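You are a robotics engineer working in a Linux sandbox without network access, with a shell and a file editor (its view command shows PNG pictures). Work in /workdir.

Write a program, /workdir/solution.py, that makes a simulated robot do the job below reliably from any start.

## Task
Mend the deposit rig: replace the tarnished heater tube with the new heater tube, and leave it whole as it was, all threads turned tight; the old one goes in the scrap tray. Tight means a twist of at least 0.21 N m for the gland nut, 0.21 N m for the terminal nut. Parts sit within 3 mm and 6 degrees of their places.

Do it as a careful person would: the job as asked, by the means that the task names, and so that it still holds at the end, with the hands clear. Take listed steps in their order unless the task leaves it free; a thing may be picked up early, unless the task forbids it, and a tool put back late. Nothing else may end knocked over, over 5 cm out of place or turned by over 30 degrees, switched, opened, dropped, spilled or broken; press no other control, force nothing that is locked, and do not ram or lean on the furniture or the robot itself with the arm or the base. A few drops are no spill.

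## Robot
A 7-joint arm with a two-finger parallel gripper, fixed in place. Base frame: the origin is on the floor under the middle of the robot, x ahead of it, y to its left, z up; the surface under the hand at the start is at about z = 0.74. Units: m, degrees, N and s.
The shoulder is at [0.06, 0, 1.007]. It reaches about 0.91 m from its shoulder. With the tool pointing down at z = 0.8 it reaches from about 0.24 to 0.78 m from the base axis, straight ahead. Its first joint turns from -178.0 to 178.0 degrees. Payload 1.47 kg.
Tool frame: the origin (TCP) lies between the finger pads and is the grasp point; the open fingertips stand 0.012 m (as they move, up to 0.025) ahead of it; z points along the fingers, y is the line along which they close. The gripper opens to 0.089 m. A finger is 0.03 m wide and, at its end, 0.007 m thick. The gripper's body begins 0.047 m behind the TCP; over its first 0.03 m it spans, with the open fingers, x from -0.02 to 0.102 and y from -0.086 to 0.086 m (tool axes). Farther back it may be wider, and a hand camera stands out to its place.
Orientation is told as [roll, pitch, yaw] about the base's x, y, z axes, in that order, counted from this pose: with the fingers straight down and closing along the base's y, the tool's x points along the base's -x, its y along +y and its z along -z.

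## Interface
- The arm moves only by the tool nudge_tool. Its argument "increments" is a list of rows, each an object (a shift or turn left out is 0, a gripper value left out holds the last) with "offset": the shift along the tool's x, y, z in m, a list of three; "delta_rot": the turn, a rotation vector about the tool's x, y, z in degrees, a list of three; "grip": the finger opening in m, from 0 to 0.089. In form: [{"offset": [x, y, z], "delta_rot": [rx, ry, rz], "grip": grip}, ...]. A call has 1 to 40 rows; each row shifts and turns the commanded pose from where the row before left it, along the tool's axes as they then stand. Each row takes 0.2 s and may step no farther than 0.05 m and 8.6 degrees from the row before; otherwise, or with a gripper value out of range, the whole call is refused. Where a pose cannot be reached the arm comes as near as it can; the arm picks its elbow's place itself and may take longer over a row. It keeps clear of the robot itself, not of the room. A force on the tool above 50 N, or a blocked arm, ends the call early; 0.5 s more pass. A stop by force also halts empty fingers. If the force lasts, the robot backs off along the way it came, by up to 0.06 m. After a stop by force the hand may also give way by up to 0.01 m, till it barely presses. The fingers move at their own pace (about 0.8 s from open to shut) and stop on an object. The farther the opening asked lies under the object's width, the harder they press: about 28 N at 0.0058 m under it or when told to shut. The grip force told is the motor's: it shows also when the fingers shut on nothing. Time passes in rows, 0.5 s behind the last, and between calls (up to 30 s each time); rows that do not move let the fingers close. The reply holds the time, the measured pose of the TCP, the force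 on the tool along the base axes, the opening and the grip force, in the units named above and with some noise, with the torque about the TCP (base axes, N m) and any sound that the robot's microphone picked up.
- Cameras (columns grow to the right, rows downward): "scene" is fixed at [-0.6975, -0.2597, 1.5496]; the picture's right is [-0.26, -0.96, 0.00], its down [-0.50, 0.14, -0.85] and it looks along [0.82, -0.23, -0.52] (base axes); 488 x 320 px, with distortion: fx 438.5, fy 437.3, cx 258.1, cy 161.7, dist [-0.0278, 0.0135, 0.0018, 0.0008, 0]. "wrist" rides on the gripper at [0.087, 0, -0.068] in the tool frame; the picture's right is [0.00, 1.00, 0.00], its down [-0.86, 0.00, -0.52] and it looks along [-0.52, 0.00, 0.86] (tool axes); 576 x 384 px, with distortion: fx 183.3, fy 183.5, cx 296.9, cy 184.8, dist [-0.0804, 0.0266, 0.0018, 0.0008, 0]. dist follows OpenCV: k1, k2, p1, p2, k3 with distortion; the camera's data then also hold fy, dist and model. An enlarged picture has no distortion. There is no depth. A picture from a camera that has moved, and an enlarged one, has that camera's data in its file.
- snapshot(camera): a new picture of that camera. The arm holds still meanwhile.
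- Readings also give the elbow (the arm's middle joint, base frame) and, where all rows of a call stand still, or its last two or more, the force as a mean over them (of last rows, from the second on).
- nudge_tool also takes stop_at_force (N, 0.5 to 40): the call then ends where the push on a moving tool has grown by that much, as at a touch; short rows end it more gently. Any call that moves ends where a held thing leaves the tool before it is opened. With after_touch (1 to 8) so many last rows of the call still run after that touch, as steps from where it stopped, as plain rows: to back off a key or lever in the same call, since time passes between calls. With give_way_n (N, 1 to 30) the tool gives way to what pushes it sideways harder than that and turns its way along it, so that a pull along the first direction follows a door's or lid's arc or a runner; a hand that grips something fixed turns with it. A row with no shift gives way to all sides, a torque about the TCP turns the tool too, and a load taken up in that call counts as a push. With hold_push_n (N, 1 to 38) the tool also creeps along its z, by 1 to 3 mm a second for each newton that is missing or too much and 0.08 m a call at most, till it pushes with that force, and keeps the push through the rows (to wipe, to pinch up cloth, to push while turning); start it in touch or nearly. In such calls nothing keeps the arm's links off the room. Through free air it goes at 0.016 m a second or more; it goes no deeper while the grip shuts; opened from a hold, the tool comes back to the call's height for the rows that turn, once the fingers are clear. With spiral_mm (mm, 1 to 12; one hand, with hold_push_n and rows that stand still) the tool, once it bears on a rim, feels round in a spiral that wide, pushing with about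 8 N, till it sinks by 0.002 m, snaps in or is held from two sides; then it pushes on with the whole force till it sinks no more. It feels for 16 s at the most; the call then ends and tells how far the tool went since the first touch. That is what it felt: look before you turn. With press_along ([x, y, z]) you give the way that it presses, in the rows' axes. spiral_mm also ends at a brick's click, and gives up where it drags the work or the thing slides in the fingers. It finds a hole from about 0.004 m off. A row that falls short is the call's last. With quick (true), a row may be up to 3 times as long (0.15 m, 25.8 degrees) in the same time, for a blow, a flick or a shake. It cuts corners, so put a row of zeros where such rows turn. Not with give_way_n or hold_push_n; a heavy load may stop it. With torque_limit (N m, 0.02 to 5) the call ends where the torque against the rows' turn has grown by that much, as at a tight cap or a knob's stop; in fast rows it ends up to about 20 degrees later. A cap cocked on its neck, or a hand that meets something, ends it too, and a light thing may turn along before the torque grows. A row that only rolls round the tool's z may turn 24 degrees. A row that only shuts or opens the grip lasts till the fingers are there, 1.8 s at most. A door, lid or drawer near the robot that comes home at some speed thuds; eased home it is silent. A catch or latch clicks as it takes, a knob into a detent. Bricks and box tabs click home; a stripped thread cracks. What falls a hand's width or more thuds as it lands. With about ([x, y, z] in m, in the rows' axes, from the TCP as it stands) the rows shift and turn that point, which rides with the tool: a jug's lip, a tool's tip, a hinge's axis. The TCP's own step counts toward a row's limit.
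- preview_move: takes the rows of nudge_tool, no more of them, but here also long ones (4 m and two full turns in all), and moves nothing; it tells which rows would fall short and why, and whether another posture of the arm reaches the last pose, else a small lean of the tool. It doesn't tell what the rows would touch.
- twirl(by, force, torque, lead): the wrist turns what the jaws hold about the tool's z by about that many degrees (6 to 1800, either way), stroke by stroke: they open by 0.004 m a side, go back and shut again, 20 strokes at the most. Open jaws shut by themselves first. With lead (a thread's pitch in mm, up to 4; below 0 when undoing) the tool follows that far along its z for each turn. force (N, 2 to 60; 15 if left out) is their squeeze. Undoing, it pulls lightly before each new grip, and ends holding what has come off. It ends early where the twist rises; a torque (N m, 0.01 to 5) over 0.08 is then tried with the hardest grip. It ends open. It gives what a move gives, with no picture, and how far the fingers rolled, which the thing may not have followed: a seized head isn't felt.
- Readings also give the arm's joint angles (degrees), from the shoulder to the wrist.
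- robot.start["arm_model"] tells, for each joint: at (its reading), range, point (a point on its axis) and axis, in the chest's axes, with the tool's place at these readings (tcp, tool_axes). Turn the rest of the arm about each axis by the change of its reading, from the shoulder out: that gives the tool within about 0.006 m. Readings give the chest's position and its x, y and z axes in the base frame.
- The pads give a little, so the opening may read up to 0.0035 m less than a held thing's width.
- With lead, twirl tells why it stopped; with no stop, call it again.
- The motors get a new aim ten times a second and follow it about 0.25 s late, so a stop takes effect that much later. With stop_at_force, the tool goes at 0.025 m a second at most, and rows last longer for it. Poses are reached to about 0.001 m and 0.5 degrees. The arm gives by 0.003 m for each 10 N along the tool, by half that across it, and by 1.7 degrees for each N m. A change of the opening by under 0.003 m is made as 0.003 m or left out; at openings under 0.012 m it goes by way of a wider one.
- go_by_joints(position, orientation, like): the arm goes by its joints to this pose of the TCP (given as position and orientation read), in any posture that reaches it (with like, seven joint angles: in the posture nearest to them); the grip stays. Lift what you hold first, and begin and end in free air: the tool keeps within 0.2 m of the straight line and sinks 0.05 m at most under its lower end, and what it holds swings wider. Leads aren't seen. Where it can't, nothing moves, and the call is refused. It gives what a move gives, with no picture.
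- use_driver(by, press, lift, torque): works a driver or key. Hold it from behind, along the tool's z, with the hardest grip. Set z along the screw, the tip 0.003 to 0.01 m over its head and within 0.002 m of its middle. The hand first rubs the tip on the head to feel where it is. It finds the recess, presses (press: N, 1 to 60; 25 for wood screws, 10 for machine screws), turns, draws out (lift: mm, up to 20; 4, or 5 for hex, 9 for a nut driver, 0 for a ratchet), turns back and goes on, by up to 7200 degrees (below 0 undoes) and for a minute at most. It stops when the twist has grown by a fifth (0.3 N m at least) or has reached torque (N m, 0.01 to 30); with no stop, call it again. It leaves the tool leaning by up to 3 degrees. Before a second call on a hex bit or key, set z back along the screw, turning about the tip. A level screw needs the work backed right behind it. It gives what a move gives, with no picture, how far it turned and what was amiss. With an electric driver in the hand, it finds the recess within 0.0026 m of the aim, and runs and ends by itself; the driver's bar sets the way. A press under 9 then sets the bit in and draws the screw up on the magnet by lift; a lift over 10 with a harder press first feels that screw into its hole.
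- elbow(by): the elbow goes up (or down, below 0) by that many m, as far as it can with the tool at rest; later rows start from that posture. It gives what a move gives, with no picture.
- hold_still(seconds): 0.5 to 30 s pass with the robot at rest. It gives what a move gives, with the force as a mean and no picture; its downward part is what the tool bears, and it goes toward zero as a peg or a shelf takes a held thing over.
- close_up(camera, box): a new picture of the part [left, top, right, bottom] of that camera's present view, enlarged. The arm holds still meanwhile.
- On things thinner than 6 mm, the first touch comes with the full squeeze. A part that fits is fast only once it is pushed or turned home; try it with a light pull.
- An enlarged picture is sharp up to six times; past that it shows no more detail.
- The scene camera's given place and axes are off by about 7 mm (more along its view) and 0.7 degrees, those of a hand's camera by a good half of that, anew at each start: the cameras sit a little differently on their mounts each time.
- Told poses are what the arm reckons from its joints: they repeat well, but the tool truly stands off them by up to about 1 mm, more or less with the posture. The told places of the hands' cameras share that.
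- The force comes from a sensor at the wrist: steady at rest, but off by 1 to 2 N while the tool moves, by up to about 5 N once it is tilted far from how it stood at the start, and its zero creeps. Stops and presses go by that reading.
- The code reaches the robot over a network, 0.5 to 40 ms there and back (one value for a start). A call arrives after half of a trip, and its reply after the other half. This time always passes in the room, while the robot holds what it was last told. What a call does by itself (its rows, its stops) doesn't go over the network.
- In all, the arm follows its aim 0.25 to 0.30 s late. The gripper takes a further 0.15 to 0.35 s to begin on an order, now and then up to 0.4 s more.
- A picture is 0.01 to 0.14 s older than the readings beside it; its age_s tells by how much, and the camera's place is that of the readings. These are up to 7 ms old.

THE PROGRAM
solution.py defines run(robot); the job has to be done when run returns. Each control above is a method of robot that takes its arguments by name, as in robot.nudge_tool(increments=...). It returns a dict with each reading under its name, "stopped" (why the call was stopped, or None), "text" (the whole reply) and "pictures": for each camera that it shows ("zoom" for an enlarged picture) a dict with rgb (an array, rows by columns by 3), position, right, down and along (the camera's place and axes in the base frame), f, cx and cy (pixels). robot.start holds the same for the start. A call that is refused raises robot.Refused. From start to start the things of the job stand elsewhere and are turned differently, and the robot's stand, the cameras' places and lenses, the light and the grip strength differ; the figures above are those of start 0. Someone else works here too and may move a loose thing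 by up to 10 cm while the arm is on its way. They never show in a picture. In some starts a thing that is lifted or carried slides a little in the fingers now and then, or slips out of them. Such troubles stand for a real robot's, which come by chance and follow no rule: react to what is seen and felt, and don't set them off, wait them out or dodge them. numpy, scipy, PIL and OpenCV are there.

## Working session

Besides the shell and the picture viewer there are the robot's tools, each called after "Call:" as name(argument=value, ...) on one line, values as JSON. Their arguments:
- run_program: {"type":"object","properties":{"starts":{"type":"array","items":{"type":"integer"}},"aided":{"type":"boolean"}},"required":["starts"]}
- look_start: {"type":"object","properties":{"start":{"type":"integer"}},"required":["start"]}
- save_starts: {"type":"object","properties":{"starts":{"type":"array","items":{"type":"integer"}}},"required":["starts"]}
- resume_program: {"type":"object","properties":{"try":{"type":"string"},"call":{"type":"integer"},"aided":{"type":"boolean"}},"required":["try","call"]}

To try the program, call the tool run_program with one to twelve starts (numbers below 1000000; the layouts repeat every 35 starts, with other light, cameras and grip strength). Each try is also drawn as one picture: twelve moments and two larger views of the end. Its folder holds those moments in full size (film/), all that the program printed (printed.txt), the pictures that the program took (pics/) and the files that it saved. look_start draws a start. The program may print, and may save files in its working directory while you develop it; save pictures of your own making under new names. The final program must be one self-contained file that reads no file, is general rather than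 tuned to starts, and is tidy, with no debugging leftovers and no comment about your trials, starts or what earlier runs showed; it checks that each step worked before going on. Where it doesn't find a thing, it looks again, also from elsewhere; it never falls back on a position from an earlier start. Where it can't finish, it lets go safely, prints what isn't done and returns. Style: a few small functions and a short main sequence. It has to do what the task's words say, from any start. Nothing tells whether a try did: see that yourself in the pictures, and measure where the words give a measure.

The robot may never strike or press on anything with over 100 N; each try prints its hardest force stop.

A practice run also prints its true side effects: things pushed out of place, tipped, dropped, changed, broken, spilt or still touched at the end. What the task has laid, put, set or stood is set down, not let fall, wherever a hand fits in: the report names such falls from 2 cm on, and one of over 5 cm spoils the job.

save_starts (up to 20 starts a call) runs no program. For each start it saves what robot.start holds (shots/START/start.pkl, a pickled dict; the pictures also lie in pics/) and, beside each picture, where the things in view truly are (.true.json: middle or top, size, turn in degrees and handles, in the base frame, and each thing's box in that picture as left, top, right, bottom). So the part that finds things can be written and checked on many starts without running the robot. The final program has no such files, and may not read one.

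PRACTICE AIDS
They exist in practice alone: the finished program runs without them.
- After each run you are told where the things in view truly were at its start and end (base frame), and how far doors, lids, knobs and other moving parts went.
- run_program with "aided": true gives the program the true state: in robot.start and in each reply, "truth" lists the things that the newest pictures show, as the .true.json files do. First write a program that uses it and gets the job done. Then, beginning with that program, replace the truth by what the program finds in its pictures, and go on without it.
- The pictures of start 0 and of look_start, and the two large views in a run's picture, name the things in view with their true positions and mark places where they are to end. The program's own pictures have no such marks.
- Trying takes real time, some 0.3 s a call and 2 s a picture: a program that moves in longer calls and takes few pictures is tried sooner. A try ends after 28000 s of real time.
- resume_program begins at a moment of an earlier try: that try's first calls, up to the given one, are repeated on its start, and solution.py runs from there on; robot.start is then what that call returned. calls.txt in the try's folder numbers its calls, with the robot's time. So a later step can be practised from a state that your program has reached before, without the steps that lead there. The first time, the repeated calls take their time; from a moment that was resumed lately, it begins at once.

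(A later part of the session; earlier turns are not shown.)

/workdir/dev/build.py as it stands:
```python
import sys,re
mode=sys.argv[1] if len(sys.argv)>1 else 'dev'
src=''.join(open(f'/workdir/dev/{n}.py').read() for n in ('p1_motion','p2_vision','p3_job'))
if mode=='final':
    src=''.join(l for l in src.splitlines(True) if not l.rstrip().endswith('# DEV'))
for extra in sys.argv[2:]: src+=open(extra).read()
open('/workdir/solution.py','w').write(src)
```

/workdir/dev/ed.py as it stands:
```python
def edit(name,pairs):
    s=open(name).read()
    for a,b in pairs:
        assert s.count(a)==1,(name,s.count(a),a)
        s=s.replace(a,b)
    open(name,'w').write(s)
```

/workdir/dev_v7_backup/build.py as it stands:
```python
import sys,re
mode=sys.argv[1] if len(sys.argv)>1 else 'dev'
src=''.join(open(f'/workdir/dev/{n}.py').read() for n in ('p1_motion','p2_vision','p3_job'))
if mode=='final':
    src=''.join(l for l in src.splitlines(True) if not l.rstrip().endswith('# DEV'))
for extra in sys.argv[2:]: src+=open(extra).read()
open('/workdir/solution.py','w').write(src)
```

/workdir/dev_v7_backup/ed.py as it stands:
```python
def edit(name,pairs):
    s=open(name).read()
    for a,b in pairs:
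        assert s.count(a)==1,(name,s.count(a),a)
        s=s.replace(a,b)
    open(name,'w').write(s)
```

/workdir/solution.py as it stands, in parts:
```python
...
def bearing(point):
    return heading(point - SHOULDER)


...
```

```bash
cd /workdir/dev && sed -n 1,380p p3_job.py
```

```text
# ---------------------------------------------------------------- the things on the bench

SPAN = 0.055                                # from the bore to the post
NECK_TOP = 0.8645
RIG_TOP = 0.915                             # of the tube and the stud
HOLDER_TOP = 0.784
PLATE_TOP = 0.748
TRAY_FLOOR = 0.744
COLUMNS = (                                 # the rig's housing, post and pipes as (along, left, top, radius)
    (0, 0, 0.855, 0.012), (SPAN, 0, 0.905, 0.012), (0, 0.02, 0.83, 0.012), (0, 0.04, 0.85, 0.012),
    (-0.018, 0.04, 0.83, 0.006), (-0.03, 0.04, 0.83, 0.004))


@dataclass(eq=False)
class Part:
    name: str
    shape: object
    tint: object
    size: tuple                             # length, width, height
    waist: float                            # where the fingers take it, above its foot
    hold: float                             # height of the TCP above its foot, for a grip on the rig
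    seat: float                             # height of its foot in the whole rig
    rest: float                             # ... and at most, when it has only been put on
    pitch: float = 0.0                      # of its thread, in mm
    park: float = -0.1                      # how far to the left of the rig it is best laid aside
    home: object = None                     # where its foot belongs
    place: object = None                    # where its foot was last seen or left
    axes: object = None

    def middle(self):
        return self.place + self.axes[:, 2] * self.size[2] / 2

    def across(self, way):
        """Its size along a direction."""
        return self.size[2 if abs(self.axes[:, 2] @ way) > 0.7 else 1]

    def raised(self):
        """Whether it is on the rig or in the holder."""
        return self.middle()[2] > 0.8

    def seated(self):
        return self.raised() and abs(self.place[2] - self.seat) < (0.005 if self.shape is TUBE else 0.003)

    def on_thread(self):
        return self.pitch and self.raised() and self.place[2] < self.rest + 0.003

    def lying(self, spot, axes):
        """A copy of it that lies on that spot with these axes."""
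        middle = spot + replace(self, axes=axes).across(UP) / 2 * UP
        return replace(self, place=middle - axes[:, 2] * self.size[2] / 2, axes=axes)

    def ways_to_lie(self, spot):
        """The poses in which it may come to rest on that spot."""
        if self.shape is BAR:
            ways = [turn('z', yaw) for yaw in range(0, 180, 3)] + [turn('xz', (90, yaw)) for yaw in range(0, 360, 3)]
        elif self.shape is TUBE:
            ways = [turn('yz', (90, yaw)) for yaw in range(0, 180, 2)]
        else:
            ways = [LEVEL, turn('y', 180)] + [turn('yz', (90, yaw)) for yaw in range(0, 360, 10)]
        return [(self.lying(spot, axes).place, axes) for axes in ways]

    def balls(self):
        """The room that it takes, as a row of balls (x, y, z, radius)."""
        length, width, height = self.size
        way = self.axes[:, 0] * (length - width) + self.axes[:, 2] * max(0, height - width)
        return np.array([(*(self.middle() + way * k), width / 2) for k in np.linspace(-0.5, 0.5, 17)])


def rectangle(length, width):
    return [(x, y) for x in np.linspace(-length / 2, length / 2, 23) for y in np.linspace(-width / 2, width / 2, 11)
            if abs(x) > 0.49 * length or abs(y) > 0.49 * width]


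def room_round(part, obstacles):
    """The least gap between a part and the obstacles, as seen from above."""
    own, others = part.balls().T[:, :, None], np.vstack(obstacles).T[:, None]
    return np.min(apart(own, others) - own[3] - others[3])


def awkwardness(tcp, axes, width, obstacles):
    """0 where the hand, open round something that wide, keeps clear of all else and the arm gets there with ease."""
    finger = width / 2 + 0.015
    boxes = [((-0.016, -finger, -0.02), (0.016, finger, FINGERTIPS)),                   # fingers
             ((-0.02, -finger - 0.03, -0.05), (0.02, finger + 0.03, -0.005)),           # knuckles
             ((-0.04, -0.065, -0.09), (0.11, 0.065, -0.047)),                           # body and camera
             ((-0.05, -0.06, -0.18), (0.11, 0.06, -0.09)),                              # flange
             ((-0.11, -0.11, -0.35), (0.11, 0.11, -0.18))]                              # wrist
    low, high = np.array(boxes).transpose(1, 0, 2)[:, :, None]
    gaps = [0.012 - overreach(tcp + 0.04 * UP, axes), apart(tcp - 0.25 * axes[:, 2], SHOULDER) - 0.22]
    for balls in obstacles:
        local = (balls[:, :3] - tcp) @ axes
        gaps.append(np.min(np.linalg.norm(local - np.clip(local, low, high), axis=2) - balls[:, 3]))
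    wound_up = max(0, abs(wrap(camera_side(axes) - bearing(tcp))) - 130)
    return 2 * wound_up + sum(8000 * max(0, 0.012 - gap) + 100000 * max(0, 0.002 - gap) for gap in gaps)


class Bench:
    """What is known of the rig and the things round it."""

    def __init__(self):
        self.nut = Part('terminal nut', NUT, RED, (0.028, 0.028, 0.017), 0.012, 0.028, 0.900, 0.911, 1.25, 0.05)
        self.bar = Part('bus bar', BAR, COPPER, (0.134, 0.022, 0.010), 0.005, 0.0265, 0.890, 0.894, 0, -0.25)
        self.gland = Part('gland nut', GLAND, BRASS, (0.030, 0.030, 0.025), 0.012, 0.033, 0.855, 0.864, 1.5)
        self.bush = Part('insulator bush', BUSH, TEAL, (0.015, 0.015, 0.017), 0.012, 0.035, 0.857, 0.862)
        self.old = Part('tarnished tube', TUBE, None, (0.006, 0.006, 0.161), 0.143, 0.146, 0.754, 0.775)
        self.new = Part('new tube', TUBE, None, (0.006, 0.006, 0.161), 0.143, 0.146, 0.754, 0.775)
        self.parts = [self.nut, self.bar, self.gland, self.bush, self.old, self.new]
        self.bore = self.yaw = self.tray = self.holder = None

    def set_rig(self, post, bore):
        self.bore, self.yaw = at_height(bore, TABLE), heading(post - bore)
        for part in self.parts:
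            part.home = at_height(post if part in (self.nut, self.bar) else bore, part.seat)

    def at(self, along, left, z=TABLE):
        """A point told from the bore: along the bar towards the post, and to the left of that."""
        return at_height(self.bore + turn('z', self.yaw) @ [along, left, 0], z)

    def within(self, point, along, left):
        """Whether a point lies in that range along the bar, and no farther than `left` to either side."""
        u, v, _ = (point - self.bore) @ turn('z', self.yaw)
        return along[0] < u < along[1] and abs(v) < left

    def side_for(self, lean):
        """The camera's side at which a hand with that lean gets at the rig."""
        return self.yaw if abs(lean) < 40 else bearing(self.bore) + 145 + 90 * np.sign(lean)

    def sockets(self):
        return [self.holder.place + self.holder.axes @ [along, 0, 0.004] for along in (-0.024, 0.024)]

    def socket_near(self, point):
        return min(self.sockets(), key=lambda socket: apart(socket, point))

    def over_tray(self, point):
        return (np.abs((point - self.tray.place) @ self.tray.axes)[:2] < (0.107, 0.047)).all()

    def on_floor(self, point):
        """The spot under a point: on the rig's base plate, in the tray or on the table."""
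        if self.within(point, (-0.04, 0.1), 0.05):
            return at_height(point, PLATE_TOP)
        return at_height(point, TRAY_FLOOR if self.over_tray(point) else TABLE)

    def obstacles(self, but):
        """All that is in the way, but for one part, each thing as an array of balls (x, y, z, radius)."""
        tray, holder = self.tray, self.holder
        things = [
            [(*self.at(along, left, z), radius) for z in np.arange(0.75, 0.91, 0.006)
             for along, left, top, radius in COLUMNS if z < top],
            [(*self.at(x + 0.03, y, PLATE_TOP - 0.005), 0.003) for x, y in rectangle(0.134, 0.094)],
            [(*(tray.place + tray.axes @ [x, y, 0.018]), 0.004) for x, y in rectangle(0.214, 0.094)],
            [(*(holder.place + holder.axes @ [x, y, z]), 0.008) for x, y in rectangle(0.08, 0.044)
             for z in (0.008, 0.022, 0.036)],
            [(*self.at(0.39, left, 0.83), 0.12) for left in np.arange(-0.3, 0.31, 0.05)]]      # the leaflet
        return [np.array(thing) for thing in things] + [part.balls() for part in self.parts if part is not but]


# ---------------------------------------------------------------- the hand and what it holds

Plan = namedtuple('Plan', 'cost part tcp axes ready')


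def upright_lean(top):
    """The hand's lean at which a held part stands upright, if its top points that way in the tool's frame."""
    return np.degrees(np.arctan2(-top[0], -top[2]))


class Hand:
    """Takes, carries and lets go of parts.

    `offset` and `attitude` are the held part's pose in the tool's frame. `setting` is how the tool has to stand
    to set it down on the table, or None for a tube that can only go back in the holder.
    """

    def __init__(self, arm, camera):
        self.arm, self.camera = arm, camera
        self.part = self.offset = self.attitude = self.width = self.setting = None

    def reach_for(self, part, tcp, axes):
        """Lowers the open fingers round a part."""
        self.arm.grip(part.across(axes[:, 1]) + 0.016)
        self.arm.travel(at_height(tcp, max(tcp[2], RIG_TOP) + 0.03), axes)
        if not self.arm.go(tcp, step=0.01, touch=5) and self.arm.tcp[2] > tcp[2] + 0.007:
            raise Trouble(f'the fingers met something at the {part.name}')

    def take(self, part, tcp, axes, setting):
        self.reach_for(part, tcp, axes)
        self.arm.grip(0.0)
        self.note(part, setting)

    def note(self, part, setting):
        """Notes how a part sits in the fingers that have closed on it."""
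        tool = self.arm.axes
        self.part, self.width, self.setting = part, part.across(tool[:, 1]), setting
        top = tool.T @ part.axes[:, 2]
        self.attitude = turn('x', -90 * np.sign(top[1])) if abs(top[1]) > 0.7 else turn('y', upright_lean(top) + 180)
        middle = tool.T @ (part.middle() - self.arm.tcp) * [1, 0, 1]
        self.offset = middle - self.attitude[:, 2] * part.size[2] / 2
        self.make_sure()

    def holds(self):
        if self.part is None:
            return False
        return -0.003 < self.arm.width - self.width < (0.0015 if self.part.shape is BAR else 0.01)

    def make_sure(self):
        if not self.holds():
            raise Trouble(f'the {self.part.name} is not in the fingers')

    def pose(self):
        return self.arm.tcp + self.arm.axes @ self.offset, self.arm.axes @ self.attitude

    def lean(self):
        return upright_lean(self.attitude[:, 2])

    def measure(self):
        """Looks how the held part sits in the fingers now; a tube is seen end-on, so it is taken as it was gripped."""
        part, pads = self.part, np.array([0, 0, 0.015])
        if part.shape is TUBE:
            return
        view = self.camera.look(part.shape, [self.pose()], 0.012)
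        tool = view.tool
        poses = [(view.tcp + tool @ (pads + turn('y', tilt) @ (self.offset - pads)),
                  tool @ turn('y', tilt) @ self.attitude) for tilt in range(-15, 16, 3)]
        fit = search(view, part.shape, poses, 0.014, tool.T[[0, 2]])
        fit = refine(view, part.shape, fit, (4, 1, 4, 0.3, 3, 0.3), tool, part.waist)
        log('      hold', view.n, part.name, fit.score, 'was', self.offset * 1000, 'is', tool.T @ (fit.place - view.tcp) * 1000, 'z', tool.T @ fit.axes[:, 2], fit.place, true(part.name))  # DEV
        if fit.score < SEEN:
            raise Trouble(f'the {part.name} is not seen in the fingers')
        self.offset, self.attitude = tool.T @ (fit.place - view.tcp), tool.T @ fit.axes

    def laying(self, spot, side):
        """The plan to set the held part down on that spot, with the camera on that side."""
        axes = turn('z', side) @ self.setting
        part = self.part.lying(spot, axes @ self.attitude)
        return Plan(0, part, part.place - axes @ self.offset, axes, False)

    def bring(self, foot, axes, **how):
        arrived = self.arm.go(foot - axes @ self.offset, axes, **how)
        self.make_sure()
        return arrived

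    def lift(self, height):
        """Draws the held part straight up until its foot is that high; one that is caught is left where it is."""
        rise = height - self.pose()[0][2]
        if rise > 0 and not self.arm.go(self.arm.aim + rise * UP, step=0.01, touch=15):
            name = self.part.name
            self.let_go()
            raise Trouble(f'the {name} does not come up')

    def carry(self, foot, axes):
        hanging = max(0.025, *(-(pose @ self.offset)[2] for pose in (axes, self.arm.aim_axes)))
        self.arm.travel(foot - axes @ self.offset, axes, RIG_TOP + 0.018 + hanging)

    def lower(self, foot, axes):
        """Lowers the held part until it, or a finger, bears on something."""
        if self.bring(foot - 0.015 * UP, axes, step=0.003, touch=3):
            raise Trouble(f'there is nothing under the {self.part.name}')
        log('      lowered', self.part.name, self.pose()[0])  # DEV

    def let_go(self):
        part, self.part = self.part, None
        part.place, part.axes = self.pose()
        self.arm.grip(self.arm.width + 0.012)
        self.arm.go(self.arm.aim + 0.04 * UP, step=0.02)
        self.arm.untwist()


def bite(lean, height):
    """How far towards the camera from the middle of its tip a leaning finger meets something of that height."""
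    slope, tip = np.tan(np.radians(abs(lean))) + 1e-6, 0.03 * np.cos(np.radians(lean))
    return np.sign(lean) * max(0, tip + height * slope - height / slope) / 2


def grip_sides(part):
    """The camera's sides at which the fingers can close on a part that lies about."""
    if part.shape is BAR:
        return heading(part.axes[:, 0]) + np.array([0, 180])
    if abs(part.axes[2, 2]) > 0.7:
        return np.arange(0, 360, 15)
    return heading(part.axes[:, 2]) + np.arange(0, 360, 180 if part.shape is TUBE else 30)


def grips(part, floor, for_rig):
    """The ways to take a part that lies on that floor. A ready one lets it be put on the rig without a regrip."""
    top = part.axes[:, 2]
    shifts = np.linspace(-1, 1, 7) * max(0.0105, max(part.size) / 2 - 0.012)
    gap = -0.001 if part.shape is TUBE else 0.0045 if part.shape is BUSH and top[2] > 0.7 else 0.0015
    for side, lean, shift in product(grip_sides(part), (0, 8, 17, -17, 30, -30, -45), shifts):
        axes, way = hand(side, lean), towards(side)
        if part.shape is TUBE and shift * (top @ way) < 0:
            part = part.lying(floor, part.axes @ turn('y', 180))
            top = part.axes[:, 2]
        off_waist = abs(shift - (part.waist - part.size[2] / 2) * (top @ way))
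        if max(part.size) < 0.05 and off_waist > 0.0125 - 0.0002 * abs(lean):
            continue
        on_rig = upright_lean(axes.T @ top)
        ready = (for_rig and abs(top @ axes[:, 1]) < 0.1 and off_waist < 0.024
                 and abs(on_rig) < (20 if part.shape is BAR else 76))
        if ready:
            cost = abs(lean) + on_rig / 10 + 2000 * off_waist
        elif top[2] < -0.7:
            cost = 150 + abs(lean - 8) + 2000 * abs(shift - 0.007)
        else:
            cost = 150 + abs(lean) + 500 * abs(shift) + 60 * abs((top @ way) * (top @ axes[:, 1]))
        back = bite(lean, part.across(UP) / 2 - gap) if not ready or abs(lean) > 20 else 0
        tips = at_height(part.middle() + (shift - back) * way, floor[2] + gap + 0.015 * abs(axes[2, 0]))
        yield Plan(cost, part, tips - FINGERTIPS * axes[:, 2], axes, ready)


def setting_for(part, axes):
    """How the tool is to stand to set a part down: as it took it, or so that one on its head or edge topples."""
    if part.axes[2, 2] < -0.7:
        return hand(0, -62)
    if part.shape is BAR and part.axes[2, 2] < 0.7:
        return hand(0) @ turn('x', 35)
    return turn('z', -camera_side(axes)) @ axes


# ---------------------------------------------------------------- finding things

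class Finder:
    """Looks for things with the hand camera and notes them on the bench."""

    def __init__(self, arm, camera, bench):
        self.arm, self.camera, self.bench = arm, camera, bench

    def rig_candidates(self):
        """Where the post may stand, and the rig's yaw: first by the start's pictures, then by looking round."""
        guesses = [g for picture in self.arm.robot.start['pictures'].values() for g in rig_guesses(View(picture))]
        spots = [place for score, place, _ in sorted(guesses, key=lambda g: -g[0]) if score > 3]
        for spot in spots + [SHOULDER + 0.55 * towards(side) for side in (0, -45, 45, -90, 90)]:
            self.arm.unfold(at_height(spot - 0.1 * towards(bearing(spot)), 1.1))
            self.camera.balance()
            for score, place, yaw in rig_guesses(self.camera.overview()):
                log('rig guess', score, place, yaw)  # DEV
                if score > 2:
                    yield at_height(place, self.bench.nut.seat), yaw

    def rig(self):
        for post, yaw in self.rig_candidates():
            self.arm.go(at_height(post, 1.04), hand(bearing(post)))
            poses = [(post + rise * UP, LEVEL) for rise in (-0.008, 0, 0.008)]
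            nut = self.camera.sight(NUT, poses, 0.03, RED, (15, 15, 15, 0, 0, 0))
            if nut:
                return self.measure_rig(at_height(nut.place, post[2]), yaw)
        raise Trouble('the rig was not found')

    def measure_rig(self, post, yaw):
        """Calibrates the camera on the terminal nut, and takes the rig's place and yaw from nut and bar."""
        arm, camera, bench = self.arm, self.camera, self.bench
        views = []
        for side, z in ((0, 1.02), (-100, 1.02), (-100, 0.95), (0, 0.95), (100, 0.95), (100, 1.02)):
            arm.go(at_height(post, z), hand(bearing(post) + side))
            views.append(camera.look(NUT, [(post, LEVEL)], 0.02))
        post = camera.calibrate(views, NUT, post)
        poses = [(at_height(post, bench.bar.seat), turn('z', yaw + k)) for k in range(-30, 31, 2)]
        bar = camera.sight(BAR, poses, 0.002, COPPER)
        if not bar:
            raise Trouble('the bus bar was not found')
        bench.set_rig(post, post - SPAN * bar.axes[:, 0])
        for part in bench.parts:
            part.place, part.axes = part.home, bar.axes

    def tray(self, setting=hand(0)):
        """Looks for the tray near where it was or should be, and then farther round."""
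        bench = self.bench
        _, place, axes = bench.tray or (0, bench.at(0.04, -0.25), turn('z', bench.yaw - 90))
        for along, left, reach, spread in ((0, -0.15, 0.01, 3), (0, -0.15, 0.12, 45), (-0.08, -0.22, 0.12, 90)):
            self.arm.travel(bench.at(along, left, 1.0), turn('z', bench.yaw - 90) @ setting)
            poses = [(place, turn('z', k) @ axes) for k in range(-spread, spread + 1, 3)]
            tray = self.camera.sight(TRAY, poses, reach)
            log('tray', true('scrap tray'))  # DEV
            if tray and tray.score > CLEAR:
                bench.tray = tray
                return
        raise Trouble('the scrap tray was not found')

    def holder(self):
```

```bash
cd /workdir/dev && sed -n 381,740p p3_job.py
```

```text
        """Finds the holder, and tells whether the new tube stands in it."""
        bench = self.bench
        for along, left in ((0.02, 0.14), (-0.1, 0.25), (0.1, 0.25)):
            self.arm.travel(bench.at(along, left, 1.04), hand(bench.yaw), 1.04)
            for patch in self.camera.overview().patches(BLUE, TABLE + 0.03, 0.008):
                if apart(patch, bench.at(0.05, 0.15)) > 0.3:
                    continue
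                self.arm.go(at_height(patch, TRAVEL), hand(bearing(patch)))
                poses = [(at_height(patch, TABLE), turn('z', yaw)) for yaw in range(0, 180, 4)]
                holder = self.camera.sight(HOLDER, poses, 0.025, BLUE)
                log('holder', patch, true('heater tube holder'))  # DEV
                if holder:
                    bench.holder = holder
                    return self.sight(bench.new, TUBE_TOP, [(socket, LEVEL) for socket in bench.sockets()], 0.006)
        raise Trouble('the holder was not found')

    def sight(self, part, shape, poses, reach, leeway=(2, 2, 0, 0, 0, 0)):
        """Looks for a part near these poses, and notes where it is."""
        fit = self.camera.sight(shape, poses, reach, part.tint, leeway)
        log('   seen', part.name, fit and fit.place, true(part.name))  # DEV
        if fit:
            part.place, part.axes = fit.place, fit.axes
        return fit

    def on_rig(self, part):
        """Looks whether a part is on the rig, seated or higher up."""
        shape, highest = (TUBE_TOP, 0.8) if part.shape is TUBE else (part.shape, RIG_TOP + 0.002)
        leeway = (0.5, 0.5, 2, 0, 0, 2) if part.shape is BAR else (2, 2, 2, 0, 0, 0)
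        for low, high in ((part.seat - 0.003, part.rest + 0.002), (part.rest, highest)):
            self.arm.travel(at_height(part.home, max(0.95, high + part.size[2] + 0.03)), hand(self.bench.yaw))
            poses = [(at_height(part.home, z), turn('z', self.bench.yaw)) for z in np.arange(low, high, 0.002)]
            fit = self.sight(part, shape, poses, 0.003, leeway)
            if fit:
                part.place = at_height(fit.place, max(fit.place[2], part.seat))
                return fit._replace(place=part.place)
        return None

    def askew(self, part):
        """Looks whether a hollow part hangs askew on the tip of the tube."""
        self.arm.travel(self.bench.at(-0.04, 0, TRAVEL), hand(self.bench.yaw))
        poses = [(at_height(part.home, z), turn('yz', way))
                 for z in (0.9, 0.906) for way in product((30, 45, 60), range(0, 360, 15))]
        return self.sight(part, part.shape, poses, 0.005, (3, 3, 3, 8, 8, 8))

    def near(self, part, point, side):
        """Looks whether a part lies near that point, any way up; twice if it is off the middle of the search."""
        self.arm.travel(at_height(point, TRAVEL), hand(self.bench.yaw + side))
        for _ in range(2):
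            fit = self.sight(part, part.shape, part.ways_to_lie(self.bench.on_floor(point)), 0.02, (3, 3, 1, 1, 1, 5))
            if not fit or apart(part.middle(), point) < 0.012:
                break
            point = part.middle()
        return fit

    def which_end(self, part):
        """Looks into an end of a nut that lies on its side, to tell its top from its foot."""
        outwards = np.sign(part.axes[:, 2] @ towards(bearing(part.place))) or 1
        side, spot = heading(outwards * part.axes[:, 2]), self.bench.on_floor(part.middle())
        self.arm.travel(at_height(spot + 0.08 * towards(side), TRAVEL), hand(side))
        poses = [(part.lying(spot, axes).place, axes) for axes in (part.axes, part.axes @ turn('y', 180))]
        self.sight(part, part.shape, poses, 0.004, (3, 3, 1, 1, 1, 5))

    def hints(self, part, spot, side):
        """Looks over the bench round that spot for what might be the part."""
        bench = self.bench
        self.arm.travel(at_height(spot, 1.0), hand(bench.yaw + side))
        view = self.camera.overview()
        if part.shape is TUBE:
            hints = [hint for hint in view.streaks(TABLE + 0.003, part.size[2])
                     if part is bench.old or apart(hint, bench.old.middle()) > 0.03]
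        else:
            hints = view.patches(part.tint, TABLE + 0.01, part.size[0] * part.size[1])
        hints = [hint for hint in hints if apart(hint, spot) < 0.3 and bench.within(hint, (-0.32, 0.22), 0.6)]
        log('   hints', view.n, np.array(hints[:4]), true(part.name))  # DEV
        return hints[:4]

    def sightings(self, part):
        """Looks for a part where it was last known to be, then on the rig, then all over the bench."""
        last = part.middle()
        if not part.raised():
            yield self.near(part, last, -90 if part.shape is TUBE else 0)
        yield self.on_rig(part)
        if part.shape is GLAND and apart(last, part.home) < 0.04:
            yield self.askew(part)
        spots = [self.bench.at(*spot) for spot in ((-0.14, -0.1), (0.03, -0.3), (-0.08, 0.22), (0.08, 0))]
        for spot, side in product([last] + spots, (-90, 90)):
            for hint in self.hints(part, spot, side):
                yield self.near(part, hint, side)

    def part(self, part):
        """Finds a part that may have been moved or may have fallen."""
        best = Fit(0, part.place, part.axes)
        for fit in filter(None, self.sightings(part)):
            best = max(best, fit, key=lambda fit: fit.score)
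            if best.score > (CLEAR if part.tint else CLEAR + 0.08):
                break
        _, part.place, part.axes = best
        if not best.score:
            raise Trouble(f'the {part.name} was not found')
        if part.pitch and abs(part.axes[2, 2]) < 0.7:
            self.which_end(part)


# ---------------------------------------------------------------- the job

class Job:
    def __init__(self, robot):
        self.arm = Arm(robot)
        self.camera = HandCamera(self.arm)
        self.bench = Bench()
        self.hand = Hand(self.arm, self.camera)
        self.find = Finder(self.arm, self.camera, self.bench)
        self.tried = []

    def easiest(self, plans, obstacles):
        """The plan with the most room for the hand, and if possible one that has not been tried before."""
        def cost(plan):
            tried = sum(apart(plan.tcp, old.tcp) < 0.006 and np.abs(plan.axes - old.axes).max() < 0.2
                        for old in self.tried)
            swing = abs(wrap(camera_side(plan.axes) - self.bench.yaw))
            return (plan.cost + 200 * tried + swing / 20
                    + awkwardness(plan.tcp, plan.axes, plan.part.across(plan.axes[:, 1]), obstacles))
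        plan = min(plans, key=cost)
        log('      plan', round(cost(plan)), round(plan.cost), 'uv', np.round((plan.tcp - self.bench.bore) @ turn('z', self.bench.yaw), 3)[:2], 'side', round(wrap(camera_side(plan.axes) - self.bench.yaw)), 'lean', round(np.degrees(np.arcsin(-plan.axes[2, 0]))), 'top', round(plan.part.axes[2, 2]), 'ready' * int(plan.ready))  # DEV
        self.tried.append(plan)
        return plan

    # ------------------------------------------------------------ taking and setting down

    def unscrew(self, part):
        self.hand.reach_for(part, part.place + part.hold * UP, hand(self.bench.yaw))
        if 'come off' not in self.arm.twirl(by=-600, lead=-part.pitch):
            raise Trouble(f'the {part.name} has not come off its thread')
        part.place = at_height(part.place, self.arm.tcp[2] - part.hold)
        self.hand.note(part, hand(0))

    def tighten(self, part):
        if not (self.find.on_rig(part) and part.on_thread()):
            raise Trouble(f'the {part.name} is not on its thread')
        self.hand.reach_for(part, at_height(part.home, part.place[2] + part.hold), hand(self.bench.yaw))
        if 'torque asked for' not in self.arm.twirl(by=600, lead=part.pitch, torque=0.3):
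            raise Trouble(f'the {part.name} has not come tight')

    def take_from_rig(self, part):
        if part.on_thread():
            self.unscrew(part)
        elif part.shape is TUBE:
            axes = hand(self.bench.side_for(60), 60)
            self.hand.take(part, part.place + part.waist * UP - 0.018 * axes[:, 2], axes, hand(0, -30))
        else:
            top, yaw = part.axes[:, 2], self.bench.yaw
            side = yaw if top[2] > 0.95 else yaw + wrap(2 * (heading(top) - yaw)) / 2
            self.hand.take(part, part.middle() + (part.hold - part.size[2] / 2) * UP, hand(side), hand(0))
        self.hand.lift(RIG_TOP + 0.015)

    def take_from_holder(self, tube):
        """Takes the tube, which may lean in its socket, with the hand as upright as the arm's reach allows."""
        top, socket = tube.place + tube.size[2] * UP, self.bench.socket_near(tube.place)
        if apart(top, socket) > 0.002:
            tube.place, tube.axes = socket, Rotation.from_rotvec(np.cross(UP, top - socket) / tube.size[2]).as_matrix()
        tcp = tube.place + tube.hold * tube.axes[:, 2]
        leans = [hand(bearing(tcp), lean) for lean in range(0, -31, -3)]
        self.hand.take(tube, tcp, min(leans, key=lambda axes: max(0, overreach(tcp + 0.055 * UP, axes))), None)
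        self.hand.lift(HOLDER_TOP + 0.012)

    def take_from_table(self, part):
        """Takes a part that lies about, and tells whether it can go on the rig as it is held."""
        bench = self.bench
        obstacles = bench.obstacles(part)
        for_rig = part is not bench.old and (part.shape is not TUBE or room_round(part, obstacles) > 0.004)
        plan = self.easiest(grips(part, bench.on_floor(part.middle()), for_rig), obstacles)
        part.place, part.axes = plan.part.place, plan.part.axes
        self.hand.take(part, plan.tcp, plan.axes, setting_for(part, plan.axes))
        self.hand.lift(self.hand.pose()[0][2] + 0.02)
        return plan.ready

    def set_down(self):
        """Sets the held part on a free spot of the table."""
        bench, held = self.bench, self.hand
        obstacles, now, plans = bench.obstacles(held.part), camera_side(self.arm.aim_axes), []
        for along, left, swing in product((-0.14, -0.2), np.arange(-0.38, 0.25, 0.035), range(-135, 181, 45)):
            plan = held.laying(bench.at(along, left), now + swing)
            cramped = max(0, 0.04 - room_round(plan.part, obstacles))
            wound_up = max(0, abs(self.arm.roll_after(plan.tcp, swing)) - 150)
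            far = 100 * apart(plan.tcp, bench.at(-0.1, held.part.park))
            plans.append(plan._replace(cost=far + abs(swing) / 10 + 10000 * cramped + 10 * wound_up))
        plan = self.easiest(plans, obstacles)
        held.carry(plan.part.place + 0.035 * UP, plan.axes)
        held.lower(plan.part.place, plan.axes)
        held.let_go()

    def fetch(self, part):
        """Ends with the part in the hand, ready to be put on; one that lies badly is first laid out better."""
        for _ in range(6):
            if part.raised():
                return self.take_from_rig(part)
            if self.take_from_table(part):
                return
            self.set_down()
            self.find.part(part)
        raise Trouble(f'the {part.name} could not be taken upright')

    def put_on(self, mouth, seat):
        """Lowers the held part past the mouth, where it enters, towards its seat, and leaves it where it rests."""
        held, part = self.hand, self.hand.part
        side = self.bench.side_for(held.lean())
        held.carry(mouth + 0.018 * UP, hand(side, held.lean()))
        held.measure()
        axes = hand(side, held.lean())
        held.bring(mouth + 0.004 * UP, axes)
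        entered = min(part.rest + 0.015 * abs(axes[2, 0]), mouth[2] - 0.003)
        for again in range(5):
            if again:
                self.arm.feel()
            foot = held.pose()[0]
            if apart(foot, mouth) > 0.006:
                break
            held.lower(seat if foot[2] < mouth[2] - 0.005 else at_height(foot, seat[2]), axes)
            if held.pose()[0][2] < entered:
                return held.let_go()
        raise Trouble(f'the {part.name} does not go on')

    def lay_in_tray(self):
        bench, held = self.bench, self.hand
        self.find.tray(held.setting)
        plan = held.laying(at_height(bench.tray.place, TRAY_FLOOR), heading(bench.tray.axes[:, 0]))
        for height in (0.1, 0.035):
            held.bring(plan.part.place + height * UP, plan.axes)
        held.lower(plan.part.place, plan.axes)
        held.let_go()

    def in_tray(self, tube):
        """Looks for the tube, and tells whether both its ends lie in the tray."""
        self.find.part(tube)
        if tube.raised():
            return False
        self.find.tray()
        return all(self.bench.over_tray(tube.middle() + k * tube.axes[:, 2]) for k in (-0.078, 0.078))

    def free_hand(self):
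        """Puts away what is still held after a mishap, or notes that it is lost, and brings the hand up."""
        arm, bench, held = self.arm, self.bench, self.hand
        arm.rest()
        self.camera.overview()  # DEV
        if held.holds():
            held.lift(RIG_TOP + 0.015 if bench.within(arm.tcp, (-0.04, 0.1), 0.04) else held.pose()[0][2] + 0.005)
            arm.untwist()
            if held.setting is None:
                socket = bench.socket_near(SHOULDER)
                self.put_on(at_height(socket, HOLDER_TOP), socket)
            else:
                self.set_down()
        elif held.part:
            fallen = held.part.lying(bench.on_floor(arm.tcp), turn('y', 90))
            held.part.place, held.part.axes, held.part = fallen.place, fallen.axes, None
        arm.grip(min(arm.width + 0.016, 0.06))
        arm.go(at_height(arm.aim, max(arm.aim[2], TRAVEL)))
        arm.untwist()

    # ------------------------------------------------------------ the steps

    def survey(self):
        if self.bench.bore is None:
            self.find.rig()
        self.find.tray()
        if not self.find.holder():
            raise Trouble('the new tube was not found')

    def take_off(self, part):
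        bench = self.bench
        self.find.part(part)
        if part.pitch and part.seated():
            part.home = at_height(part.place, part.seat)
            bench.set_rig(bench.nut.home, bench.gland.home)
        if part.raised():
            self.take_from_rig(part)
            self.set_down()

    def scrap_old_tube(self):
        tube = self.bench.old
        if not self.in_tray(tube):
            (self.take_from_rig if tube.raised() else self.take_from_table)(tube)
            self.lay_in_tray()
            if not self.in_tray(tube):
                raise Trouble('the tarnished tube is not in the tray')

    def fit_new_tube(self):
        tube = self.bench.new
        if self.find.holder():
            self.take_from_holder(tube)
        else:
            self.find.part(tube)
            if tube.seated():
                return
            self.fetch(tube)
        self.put_on(at_height(tube.home, NECK_TOP), tube.home)
        if not (self.find.on_rig(tube) and tube.seated()):
            raise Trouble('the new tube is not seated')

    def put_back(self, part):
        self.find.part(part)
        if not part.seated():
            self.fetch(part)
            self.put_on(at_height(part.home, RIG_TOP), part.home)
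        if part.pitch:
            self.tighten(part)
        if not (self.find.on_rig(part) and part.seated()):
            raise Trouble(f'the {part.name} is not seated')


def steps(job):
    bench = job.bench
    parts = [bench.nut, bench.bar, bench.gland, bench.bush]
    return ([('find the rig, the tray and the new tube', job.survey)]
            + [(f'take off the {part.name}', partial(job.take_off, part)) for part in parts]
            + [('put the tarnished tube in the scrap tray', job.scrap_old_tube), ('fit the new tube', job.fit_new_tube)]
            + [(f'put back the {part.name}', partial(job.put_back, part)) for part in reversed(parts)]
            + [('check that the tarnished tube is still in the tray', job.scrap_old_tube)])


def attempt(job, step):
    """Tries a step a few times; True once it has worked."""
    job.tried.clear()
    for again in range(TRIES):
        try:
            if again:
                job.free_hand()
            step()
            return True
        except (Trouble, job.arm.robot.Refused) as trouble:
            print(f'Mishap: {trouble}.')
            log('TROUBLE', trouble)  # DEV
        finally:  # DEV
            dump()  # DEV
    return False


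def run(robot):
    robot = Counted(robot)  # DEV
    job = Job(robot)
    first = resume(job)  # DEV
    todo = steps(job)
    for done, (name, step) in enumerate(todo):
        if done < first: continue  # DEV
        save(job, done, name)  # DEV
        if not attempt(job, step):
            print('Not done:', '; '.join(name for name, _ in todo[done:]))
            break
    else:
        print('The rig is mended.')
    if not attempt(job, job.free_hand):
        print('Not done: bring the hand clear')
```

```bash
cd /workdir/dev && python - <<'E'
from ed import edit
edit('p3_job.py',[("return self.yaw if abs(lean) < 40 else bearing(self.bore) + 145 + 90 * np.sign(lean)","return self.yaw if -40 < lean < 20 else bearing(self.bore) + 145 + 90 * np.sign(lean)")])
E
python build.py dev && cp -r /workdir/dev /workdir/dev_v9_backup; tail -5 ../solution.py
```

```text
            break
    else:
        print('The rig is mended.')
    if not attempt(job, job.free_hand):
        print('Not done: bring the hand clear')
```

Call:
run_program(starts=[142,144,145,146,147,148,149,151,152,153,154,155], aided=true)

```text
start 142: the program ran to its end; ended at 1952 s after 986 calls; force stops 0; side effects: none; picture: runs/035_start142/film.png
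truly, at the start (base frame, m): new heater tube middle [0.695, -0.266, 0.824], turned -68.0 degrees; bus bar middle [0.565, -0.33, 0.895], turned 0.0 degrees; gland nut middle [0.51, -0.33, 0.867], turned 0.0 degrees; terminal nut middle [0.565, -0.33, 0.908], turned 0.0 degrees; tarnished heater tube middle [0.51, -0.33, 0.834], turned 0.0 degrees; tray top [0.55, -0.58, 0.744], turned -90.0 degrees
truly, at the end (base frame, m): new heater tube middle [0.695, -0.266, 0.824], turned -68.0 degrees; bus bar middle [0.565, -0.329, 0.895], turned 2.0 degrees; gland nut middle [0.51, -0.33, 0.867], turned 0.0 degrees; terminal nut middle [0.371, -0.289, 0.748], turned 86.0 degrees; tarnished heater tube middle [0.51, -0.33, 0.835], turned 0.0 degrees; tray top [0.55, -0.58, 0.744], turned -90.0 degrees; scrap tray middle [0.55, -0.58, 0.751], turned -90.0 degrees; heater tube holder middle [0.686, -0.244, 0.762], turned -68.0 degrees
Mishap: a move was stopped: stopped in row 3: the held thing left the tool.
Mishap: the gland nut was not found.
Mishap: the gland nut was not found.
Mishap: the gland nut was not found.
Mishap: the gland nut was not found.
Mishap: the gland nut was not found.
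Mishap: the gland nut was not found.
Mishap: the gland nut was not found.
Mishap: the gland nut was not found.
Mishap: the gland nut was not found.
Mishap: the gland nut was not found.
Not done: take off the gland nut; take off the insulator bush; put the tarnished tube in the scrap tray; fit the new tube; put back the insulator bush; put back the gland nut; put back the bus bar; put back the terminal nut; check that the tarnished tube is still in the tray

start 144: the program ran to its end; ended at 1174 s after 316 calls; force stops 0; side effects: none; picture: runs/035_start144/film.png
truly, at the start (base frame, m): new heater tube middle [0.67, 0.276, 0.824], turned -67.0 degrees; bus bar middle [0.665, 0.07, 0.895], turned 0.0 degrees; gland nut middle [0.61, 0.07, 0.867], turned 0.0 degrees; terminal nut middle [0.665, 0.07, 0.908], turned 0.0 degrees; tarnished heater tube middle [0.61, 0.07, 0.834], turned 0.0 degrees; tray top [0.65, -0.18, 0.744], turned -90.0 degrees
truly, at the end (base frame, m): new heater tube middle [0.61, 0.07, 0.834], turned -90.0 degrees; bus bar middle [0.665, 0.071, 0.895], turned 0.0 degrees; gland nut middle [0.61, 0.07, 0.867], turned 109.0 degrees; terminal nut middle [0.665, 0.07, 0.908], turned 180.0 degrees; tarnished heater tube middle [0.653, -0.184, 0.747], turned 0.0 degrees; tray top [0.651, -0.18, 0.744], turned -90.0 degrees; scrap tray middle [0.651, -0.18, 0.751], turned -90.0 degrees; leaflet middle [0.939, 0.056, 0.873], turned -78.0 degrees
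The rig is mended.

start 145: the program ran to its end; ended at 1246 s after 340 calls; force stops 0; side effects: none; picture: runs/035_start145/film.png
truly, at the start (base frame, m): new heater tube middle [0.245, 0.533, 0.824], turned -41.0 degrees; bus bar middle [0.421, 0.52, 0.895], turned 45.0 degrees; gland nut middle [0.382, 0.481, 0.867], turned 45.0 degrees; terminal nut middle [0.421, 0.52, 0.908], turned 45.0 degrees; tray top [0.587, 0.332, 0.744], turned -45.0 degrees; heater tube holder middle [0.227, 0.548, 0.762], turned -41.0 degrees
truly, at the end (base frame, m): new heater tube middle [0.382, 0.481, 0.835], turned -66.0 degrees; bus bar middle [0.421, 0.52, 0.895], turned 44.0 degrees; gland nut middle [0.382, 0.481, 0.867], turned -9.0 degrees; terminal nut middle [0.421, 0.52, 0.908], turned -129.0 degrees; tarnished heater tube middle [0.587, 0.326, 0.747], turned 45.0 degrees; tray top [0.587, 0.332, 0.744], turned -45.0 degrees; scrap tray middle [0.587, 0.332, 0.751], turned -45.0 degrees; heater tube holder middle [0.227, 0.548, 0.762], turned -41.0 degrees
Mishap: the bus bar is not in the fingers.
Mishap: the fingers met something at the bus bar.
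The rig is mended.

start 146: the program ran to its end; ended at 1169 s after 311 calls; force stops 0; side effects: none; picture: runs/035_start146/film.png
truly, at the start (base frame, m): new heater tube middle [0.639, -0.288, 0.824], turned -157.0 degrees; bus bar middle [0.52, -0.421, 0.895], turned -45.0 degrees; gland nut middle [0.481, -0.382, 0.867], turned -45.0 degrees; terminal nut middle [0.52, -0.421, 0.908], turned -45.0 degrees; tray top [0.332, -0.587, 0.744], turned -135.0 degrees; scrap tray middle [0.332, -0.587, 0.751], turned -135.0 degrees
truly, at the end (base frame, m): new heater tube middle [0.481, -0.382, 0.835], turned -171.0 degrees; bus bar middle [0.52, -0.421, 0.895], turned -45.0 degrees; gland nut middle [0.481, -0.382, 0.867], turned 51.0 degrees; terminal nut middle [0.52, -0.421, 0.908], turned 5.0 degrees; tarnished heater tube middle [0.333, -0.59, 0.747], turned -45.0 degrees; tray top [0.332, -0.587, 0.744], turned -135.0 degrees; scrap tray middle [0.332, -0.587, 0.751], turned -135.0 degrees; leaflet middle [0.717, -0.618, 0.873], turned -150.0 degrees; heater tube holder middle [0.661, -0.278, 0.762], turned -157.0 degrees
The rig is mended.

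start 147: the program ran to its end; ended at 1140 s after 315 calls; force stops 0; side effects: none; picture: runs/035_start147/film.png
truly, at the start (base frame, m): new heater tube middle [0.43, 0.467, 0.824], turned -112.0 degrees; bus bar middle [0.565, 0.27, 0.895], turned 0.0 degrees; gland nut middle [0.51, 0.27, 0.867], turned 0.0 degrees; terminal nut middle [0.565, 0.27, 0.908], turned 0.0 degrees; tray top [0.55, 0.02, 0.744], turned -90.0 degrees
truly, at the end (base frame, m): new heater tube middle [0.51, 0.27, 0.835], turned -160.0 degrees; bus bar middle [0.565, 0.27, 0.895], turned 1.0 degrees; gland nut middle [0.51, 0.27, 0.867], turned 130.0 degrees; terminal nut middle [0.565, 0.27, 0.908], turned -86.0 degrees; tarnished heater tube middle [0.551, 0.018, 0.747], turned 1.0 degrees; tray top [0.55, 0.02, 0.744], turned -90.0 degrees; scrap tray middle [0.55, 0.02, 0.751], turned -90.0 degrees; leaflet middle [0.847, 0.351, 0.873], turned -109.0 degrees; heater tube holder middle [0.439, 0.489, 0.762], turned -112.0 degrees
The rig is mended.

start 148: the program ran to its end; ended at 1352 s after 340 calls; force stops 0; side effects: none; picture: runs/035_start148/film.png
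truly, at the start (base frame, m): new heater tube middle [0.356, 0.451, 0.824], turned -57.0 degrees; bus bar middle [0.527, 0.484, 0.895], turned 45.0 degrees; gland nut middle [0.488, 0.445, 0.867], turned 45.0 degrees; terminal nut middle [0.527, 0.484, 0.908], turned 45.0 degrees; tray top [0.693, 0.297, 0.744], turned -45.0 degrees; heater tube holder middle [0.343, 0.471, 0.762], turned -57.0 degrees
truly, at the end (base frame, m): new heater tube middle [0.488, 0.445, 0.835], turned -70.0 degrees; bus bar middle [0.526, 0.484, 0.895], turned 45.0 degrees; gland nut middle [0.488, 0.445, 0.867], turned -158.0 degrees; terminal nut middle [0.527, 0.484, 0.908], turned -150.0 degrees; tarnished heater tube middle [0.693, 0.295, 0.747], turned 45.0 degrees; tray top [0.693, 0.297, 0.744], turned -45.0 degrees; scrap tray middle [0.693, 0.297, 0.751], turned -45.0 degrees; heater tube holder middle [0.343, 0.471, 0.762], turned -57.0 degrees; leaflet middle [0.768, 0.668, 0.873], turned -38.0 degrees
Mishap: the insulator bush is not seen in the fingers.
The rig is mended.

start 149: the program ran to its end; ended at 1163 s after 310 calls; force stops 0; side effects: none; picture: runs/035_start149/film.png
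truly, at the start (base frame, m): new heater tube middle [0.676, 0.057, 0.824], turned -57.0 degrees; bus bar middle [0.565, -0.13, 0.895], turned 0.0 degrees; gland nut middle [0.51, -0.13, 0.867], turned 0.0 degrees; terminal nut middle [0.565, -0.13, 0.908], turned 0.0 degrees; tray top [0.55, -0.38, 0.744], turned -90.0 degrees
truly, at the end (base frame, m): new heater tube middle [0.51, -0.13, 0.835], turned -60.0 degrees; bus bar middle [0.565, -0.129, 0.895], turned 1.0 degrees; gland nut middle [0.51, -0.13, 0.867], turned 95.0 degrees; terminal nut middle [0.565, -0.13, 0.908], turned 19.0 degrees; tarnished heater tube middle [0.553, -0.38, 0.747], turned 0.0 degrees; tray top [0.55, -0.38, 0.744], turned -90.0 degrees; scrap tray middle [0.55, -0.38, 0.751], turned -90.0 degrees; leaflet middle [0.906, -0.139, 0.873], turned -86.0 degrees
The rig is mended.

start 151: the program ran to its end; ended at 1128 s after 312 calls; force stops 0; side effects: none; picture: runs/035_start151/film.png
truly, at the start (base frame, m): new heater tube middle [0.618, -0.131, 0.824], turned -61.0 degrees; bus bar middle [0.615, -0.28, 0.895], turned 0.0 degrees; gland nut middle [0.56, -0.28, 0.867], turned 0.0 degrees; terminal nut middle [0.615, -0.28, 0.908], turned 0.0 degrees; tray top [0.6, -0.53, 0.744], turned -90.0 degrees; heater tube holder middle [0.606, -0.11, 0.762], turned -61.0 degrees
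truly, at the end (base frame, m): new heater tube middle [0.56, -0.28, 0.835], turned -47.0 degrees; bus bar middle [0.615, -0.28, 0.895], turned 0.0 degrees; gland nut middle [0.56, -0.28, 0.867], turned -144.0 degrees; terminal nut middle [0.615, -0.28, 0.908], turned 28.0 degrees; tarnished heater tube middle [0.604, -0.531, 0.747], turned 180.0 degrees; tray top [0.601, -0.53, 0.744], turned -90.0 degrees; scrap tray middle [0.601, -0.53, 0.751], turned -90.0 degrees; leaflet middle [0.862, -0.407, 0.873], turned -82.0 degrees; heater tube holder middle [0.606, -0.11, 0.762], turned -61.0 degrees
The rig is mended.

start 152: the program ran to its end; ended at 1170 s after 317 calls; force stops 0; side effects: none; picture: runs/035_start152/film.png
truly, at the start (base frame, m): new heater tube middle [0.465, 0.571, 0.824], turned -92.0 degrees; bus bar middle [0.565, 0.37, 0.895], turned 0.0 degrees; gland nut middle [0.51, 0.37, 0.867], turned 0.0 degrees; terminal nut middle [0.565, 0.37, 0.908], turned 0.0 degrees; tray top [0.55, 0.12, 0.744], turned -90.0 degrees
truly, at the end (base frame, m): new heater tube middle [0.51, 0.37, 0.835], turned -139.0 degrees; bus bar middle [0.565, 0.37, 0.895], turned 0.0 degrees; gland nut middle [0.51, 0.37, 0.867], turned 128.0 degrees; terminal nut middle [0.565, 0.37, 0.908], turned -86.0 degrees; tarnished heater tube middle [0.552, 0.118, 0.747], turned 0.0 degrees; tray top [0.55, 0.12, 0.744], turned -90.0 degrees; scrap tray middle [0.55, 0.12, 0.751], turned -90.0 degrees; leaflet middle [0.826, 0.475, 0.873], turned -87.0 degrees; heater tube holder middle [0.466, 0.595, 0.762], turned -92.0 degrees
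The rig is mended.

start 153: the program ran to its end; ended at 1150 s after 311 calls; force stops 0; side effects: none; picture: runs/035_start153/film.png
truly, at the start (base frame, m): new heater tube middle [0.315, 0.526, 0.824], turned -32.0 degrees; bus bar middle [0.491, 0.52, 0.895], turned 45.0 degrees; gland nut middle [0.453, 0.481, 0.867], turned 45.0 degrees; terminal nut middle [0.491, 0.52, 0.908], turned 45.0 degrees; tray top [0.658, 0.332, 0.744], turned -45.0 degrees; heater tube holder middle [0.294, 0.539, 0.762], turned -32.0 degrees
truly, at the end (base frame, m): new heater tube middle [0.452, 0.481, 0.835], turned -52.0 degrees; bus bar middle [0.492, 0.52, 0.895], turned 45.0 degrees; gland nut middle [0.453, 0.481, 0.867], turned 138.0 degrees; terminal nut middle [0.491, 0.52, 0.908], turned 103.0 degrees; tarnished heater tube middle [0.659, 0.334, 0.747], turned 45.0 degrees; tray top [0.659, 0.333, 0.744], turned -45.0 degrees; scrap tray middle [0.659, 0.333, 0.751], turned -45.0 degrees; leaflet middle [0.776, 0.647, 0.873], turned -41.0 degrees; heater tube holder middle [0.294, 0.539, 0.762], turned -32.0 degrees
The rig is mended.

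start 154: the program ran to its end; ended at 1220 s after 340 calls; force stops 0; side effects: none; picture: runs/035_start154/film.png
truly, at the start (base frame, m): new heater tube middle [0.578, -0.431, 0.824], turned -131.0 degrees; bus bar middle [0.449, -0.491, 0.895], turned -45.0 degrees; gland nut middle [0.41, -0.453, 0.867], turned -45.0 degrees; terminal nut middle [0.449, -0.491, 0.908], turned -45.0 degrees; tray top [0.262, -0.658, 0.744], turned -135.0 degrees
truly, at the end (base frame, m): new heater tube middle [0.41, -0.452, 0.834], turned -135.0 degrees; bus bar middle [0.449, -0.491, 0.895], turned -45.0 degrees; gland nut middle [0.41, -0.453, 0.867], turned -136.0 degrees; terminal nut middle [0.449, -0.491, 0.908], turned 116.0 degrees; tarnished heater tube middle [0.262, -0.66, 0.747], turned -45.0 degrees; tray top [0.262, -0.658, 0.744], turned -135.0 degrees; scrap tray middle [0.262, -0.658, 0.751], turned -135.0 degrees; heater tube holder middle [0.594, -0.413, 0.762], turned -131.0 degrees
Mishap: the insulator bush is not in the fingers.
The rig is mended.

start 155: the program ran to its end; ended at 1152 s after 315 calls; force stops 0; side effects: none; picture: runs/035_start155/film.png
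truly, at the start (base frame, m): new heater tube middle [0.75, 0.093, 0.824], turned -51.0 degrees; bus bar middle [0.615, 0.02, 0.895], turned 0.0 degrees; gland nut middle [0.56, 0.02, 0.867], turned 0.0 degrees; terminal nut middle [0.615, 0.02, 0.908], turned 0.0 degrees; tray top [0.6, -0.23, 0.744], turned -90.0 degrees
truly, at the end (base frame, m): new heater tube middle [0.56, 0.02, 0.835], turned -60.0 degrees; bus bar middle [0.615, 0.02, 0.895], turned 0.0 degrees; gland nut middle [0.56, 0.02, 0.867], turned 88.0 degrees; terminal nut middle [0.615, 0.02, 0.908], turned 168.0 degrees; tarnished heater tube middle [0.604, -0.231, 0.747], turned 180.0 degrees; tray top [0.6, -0.23, 0.744], turned -90.0 degrees; scrap tray middle [0.6, -0.23, 0.751], turned -90.0 degrees; heater tube holder middle [0.735, 0.112, 0.762], turned -51.0 degrees
The rig is mended.
```

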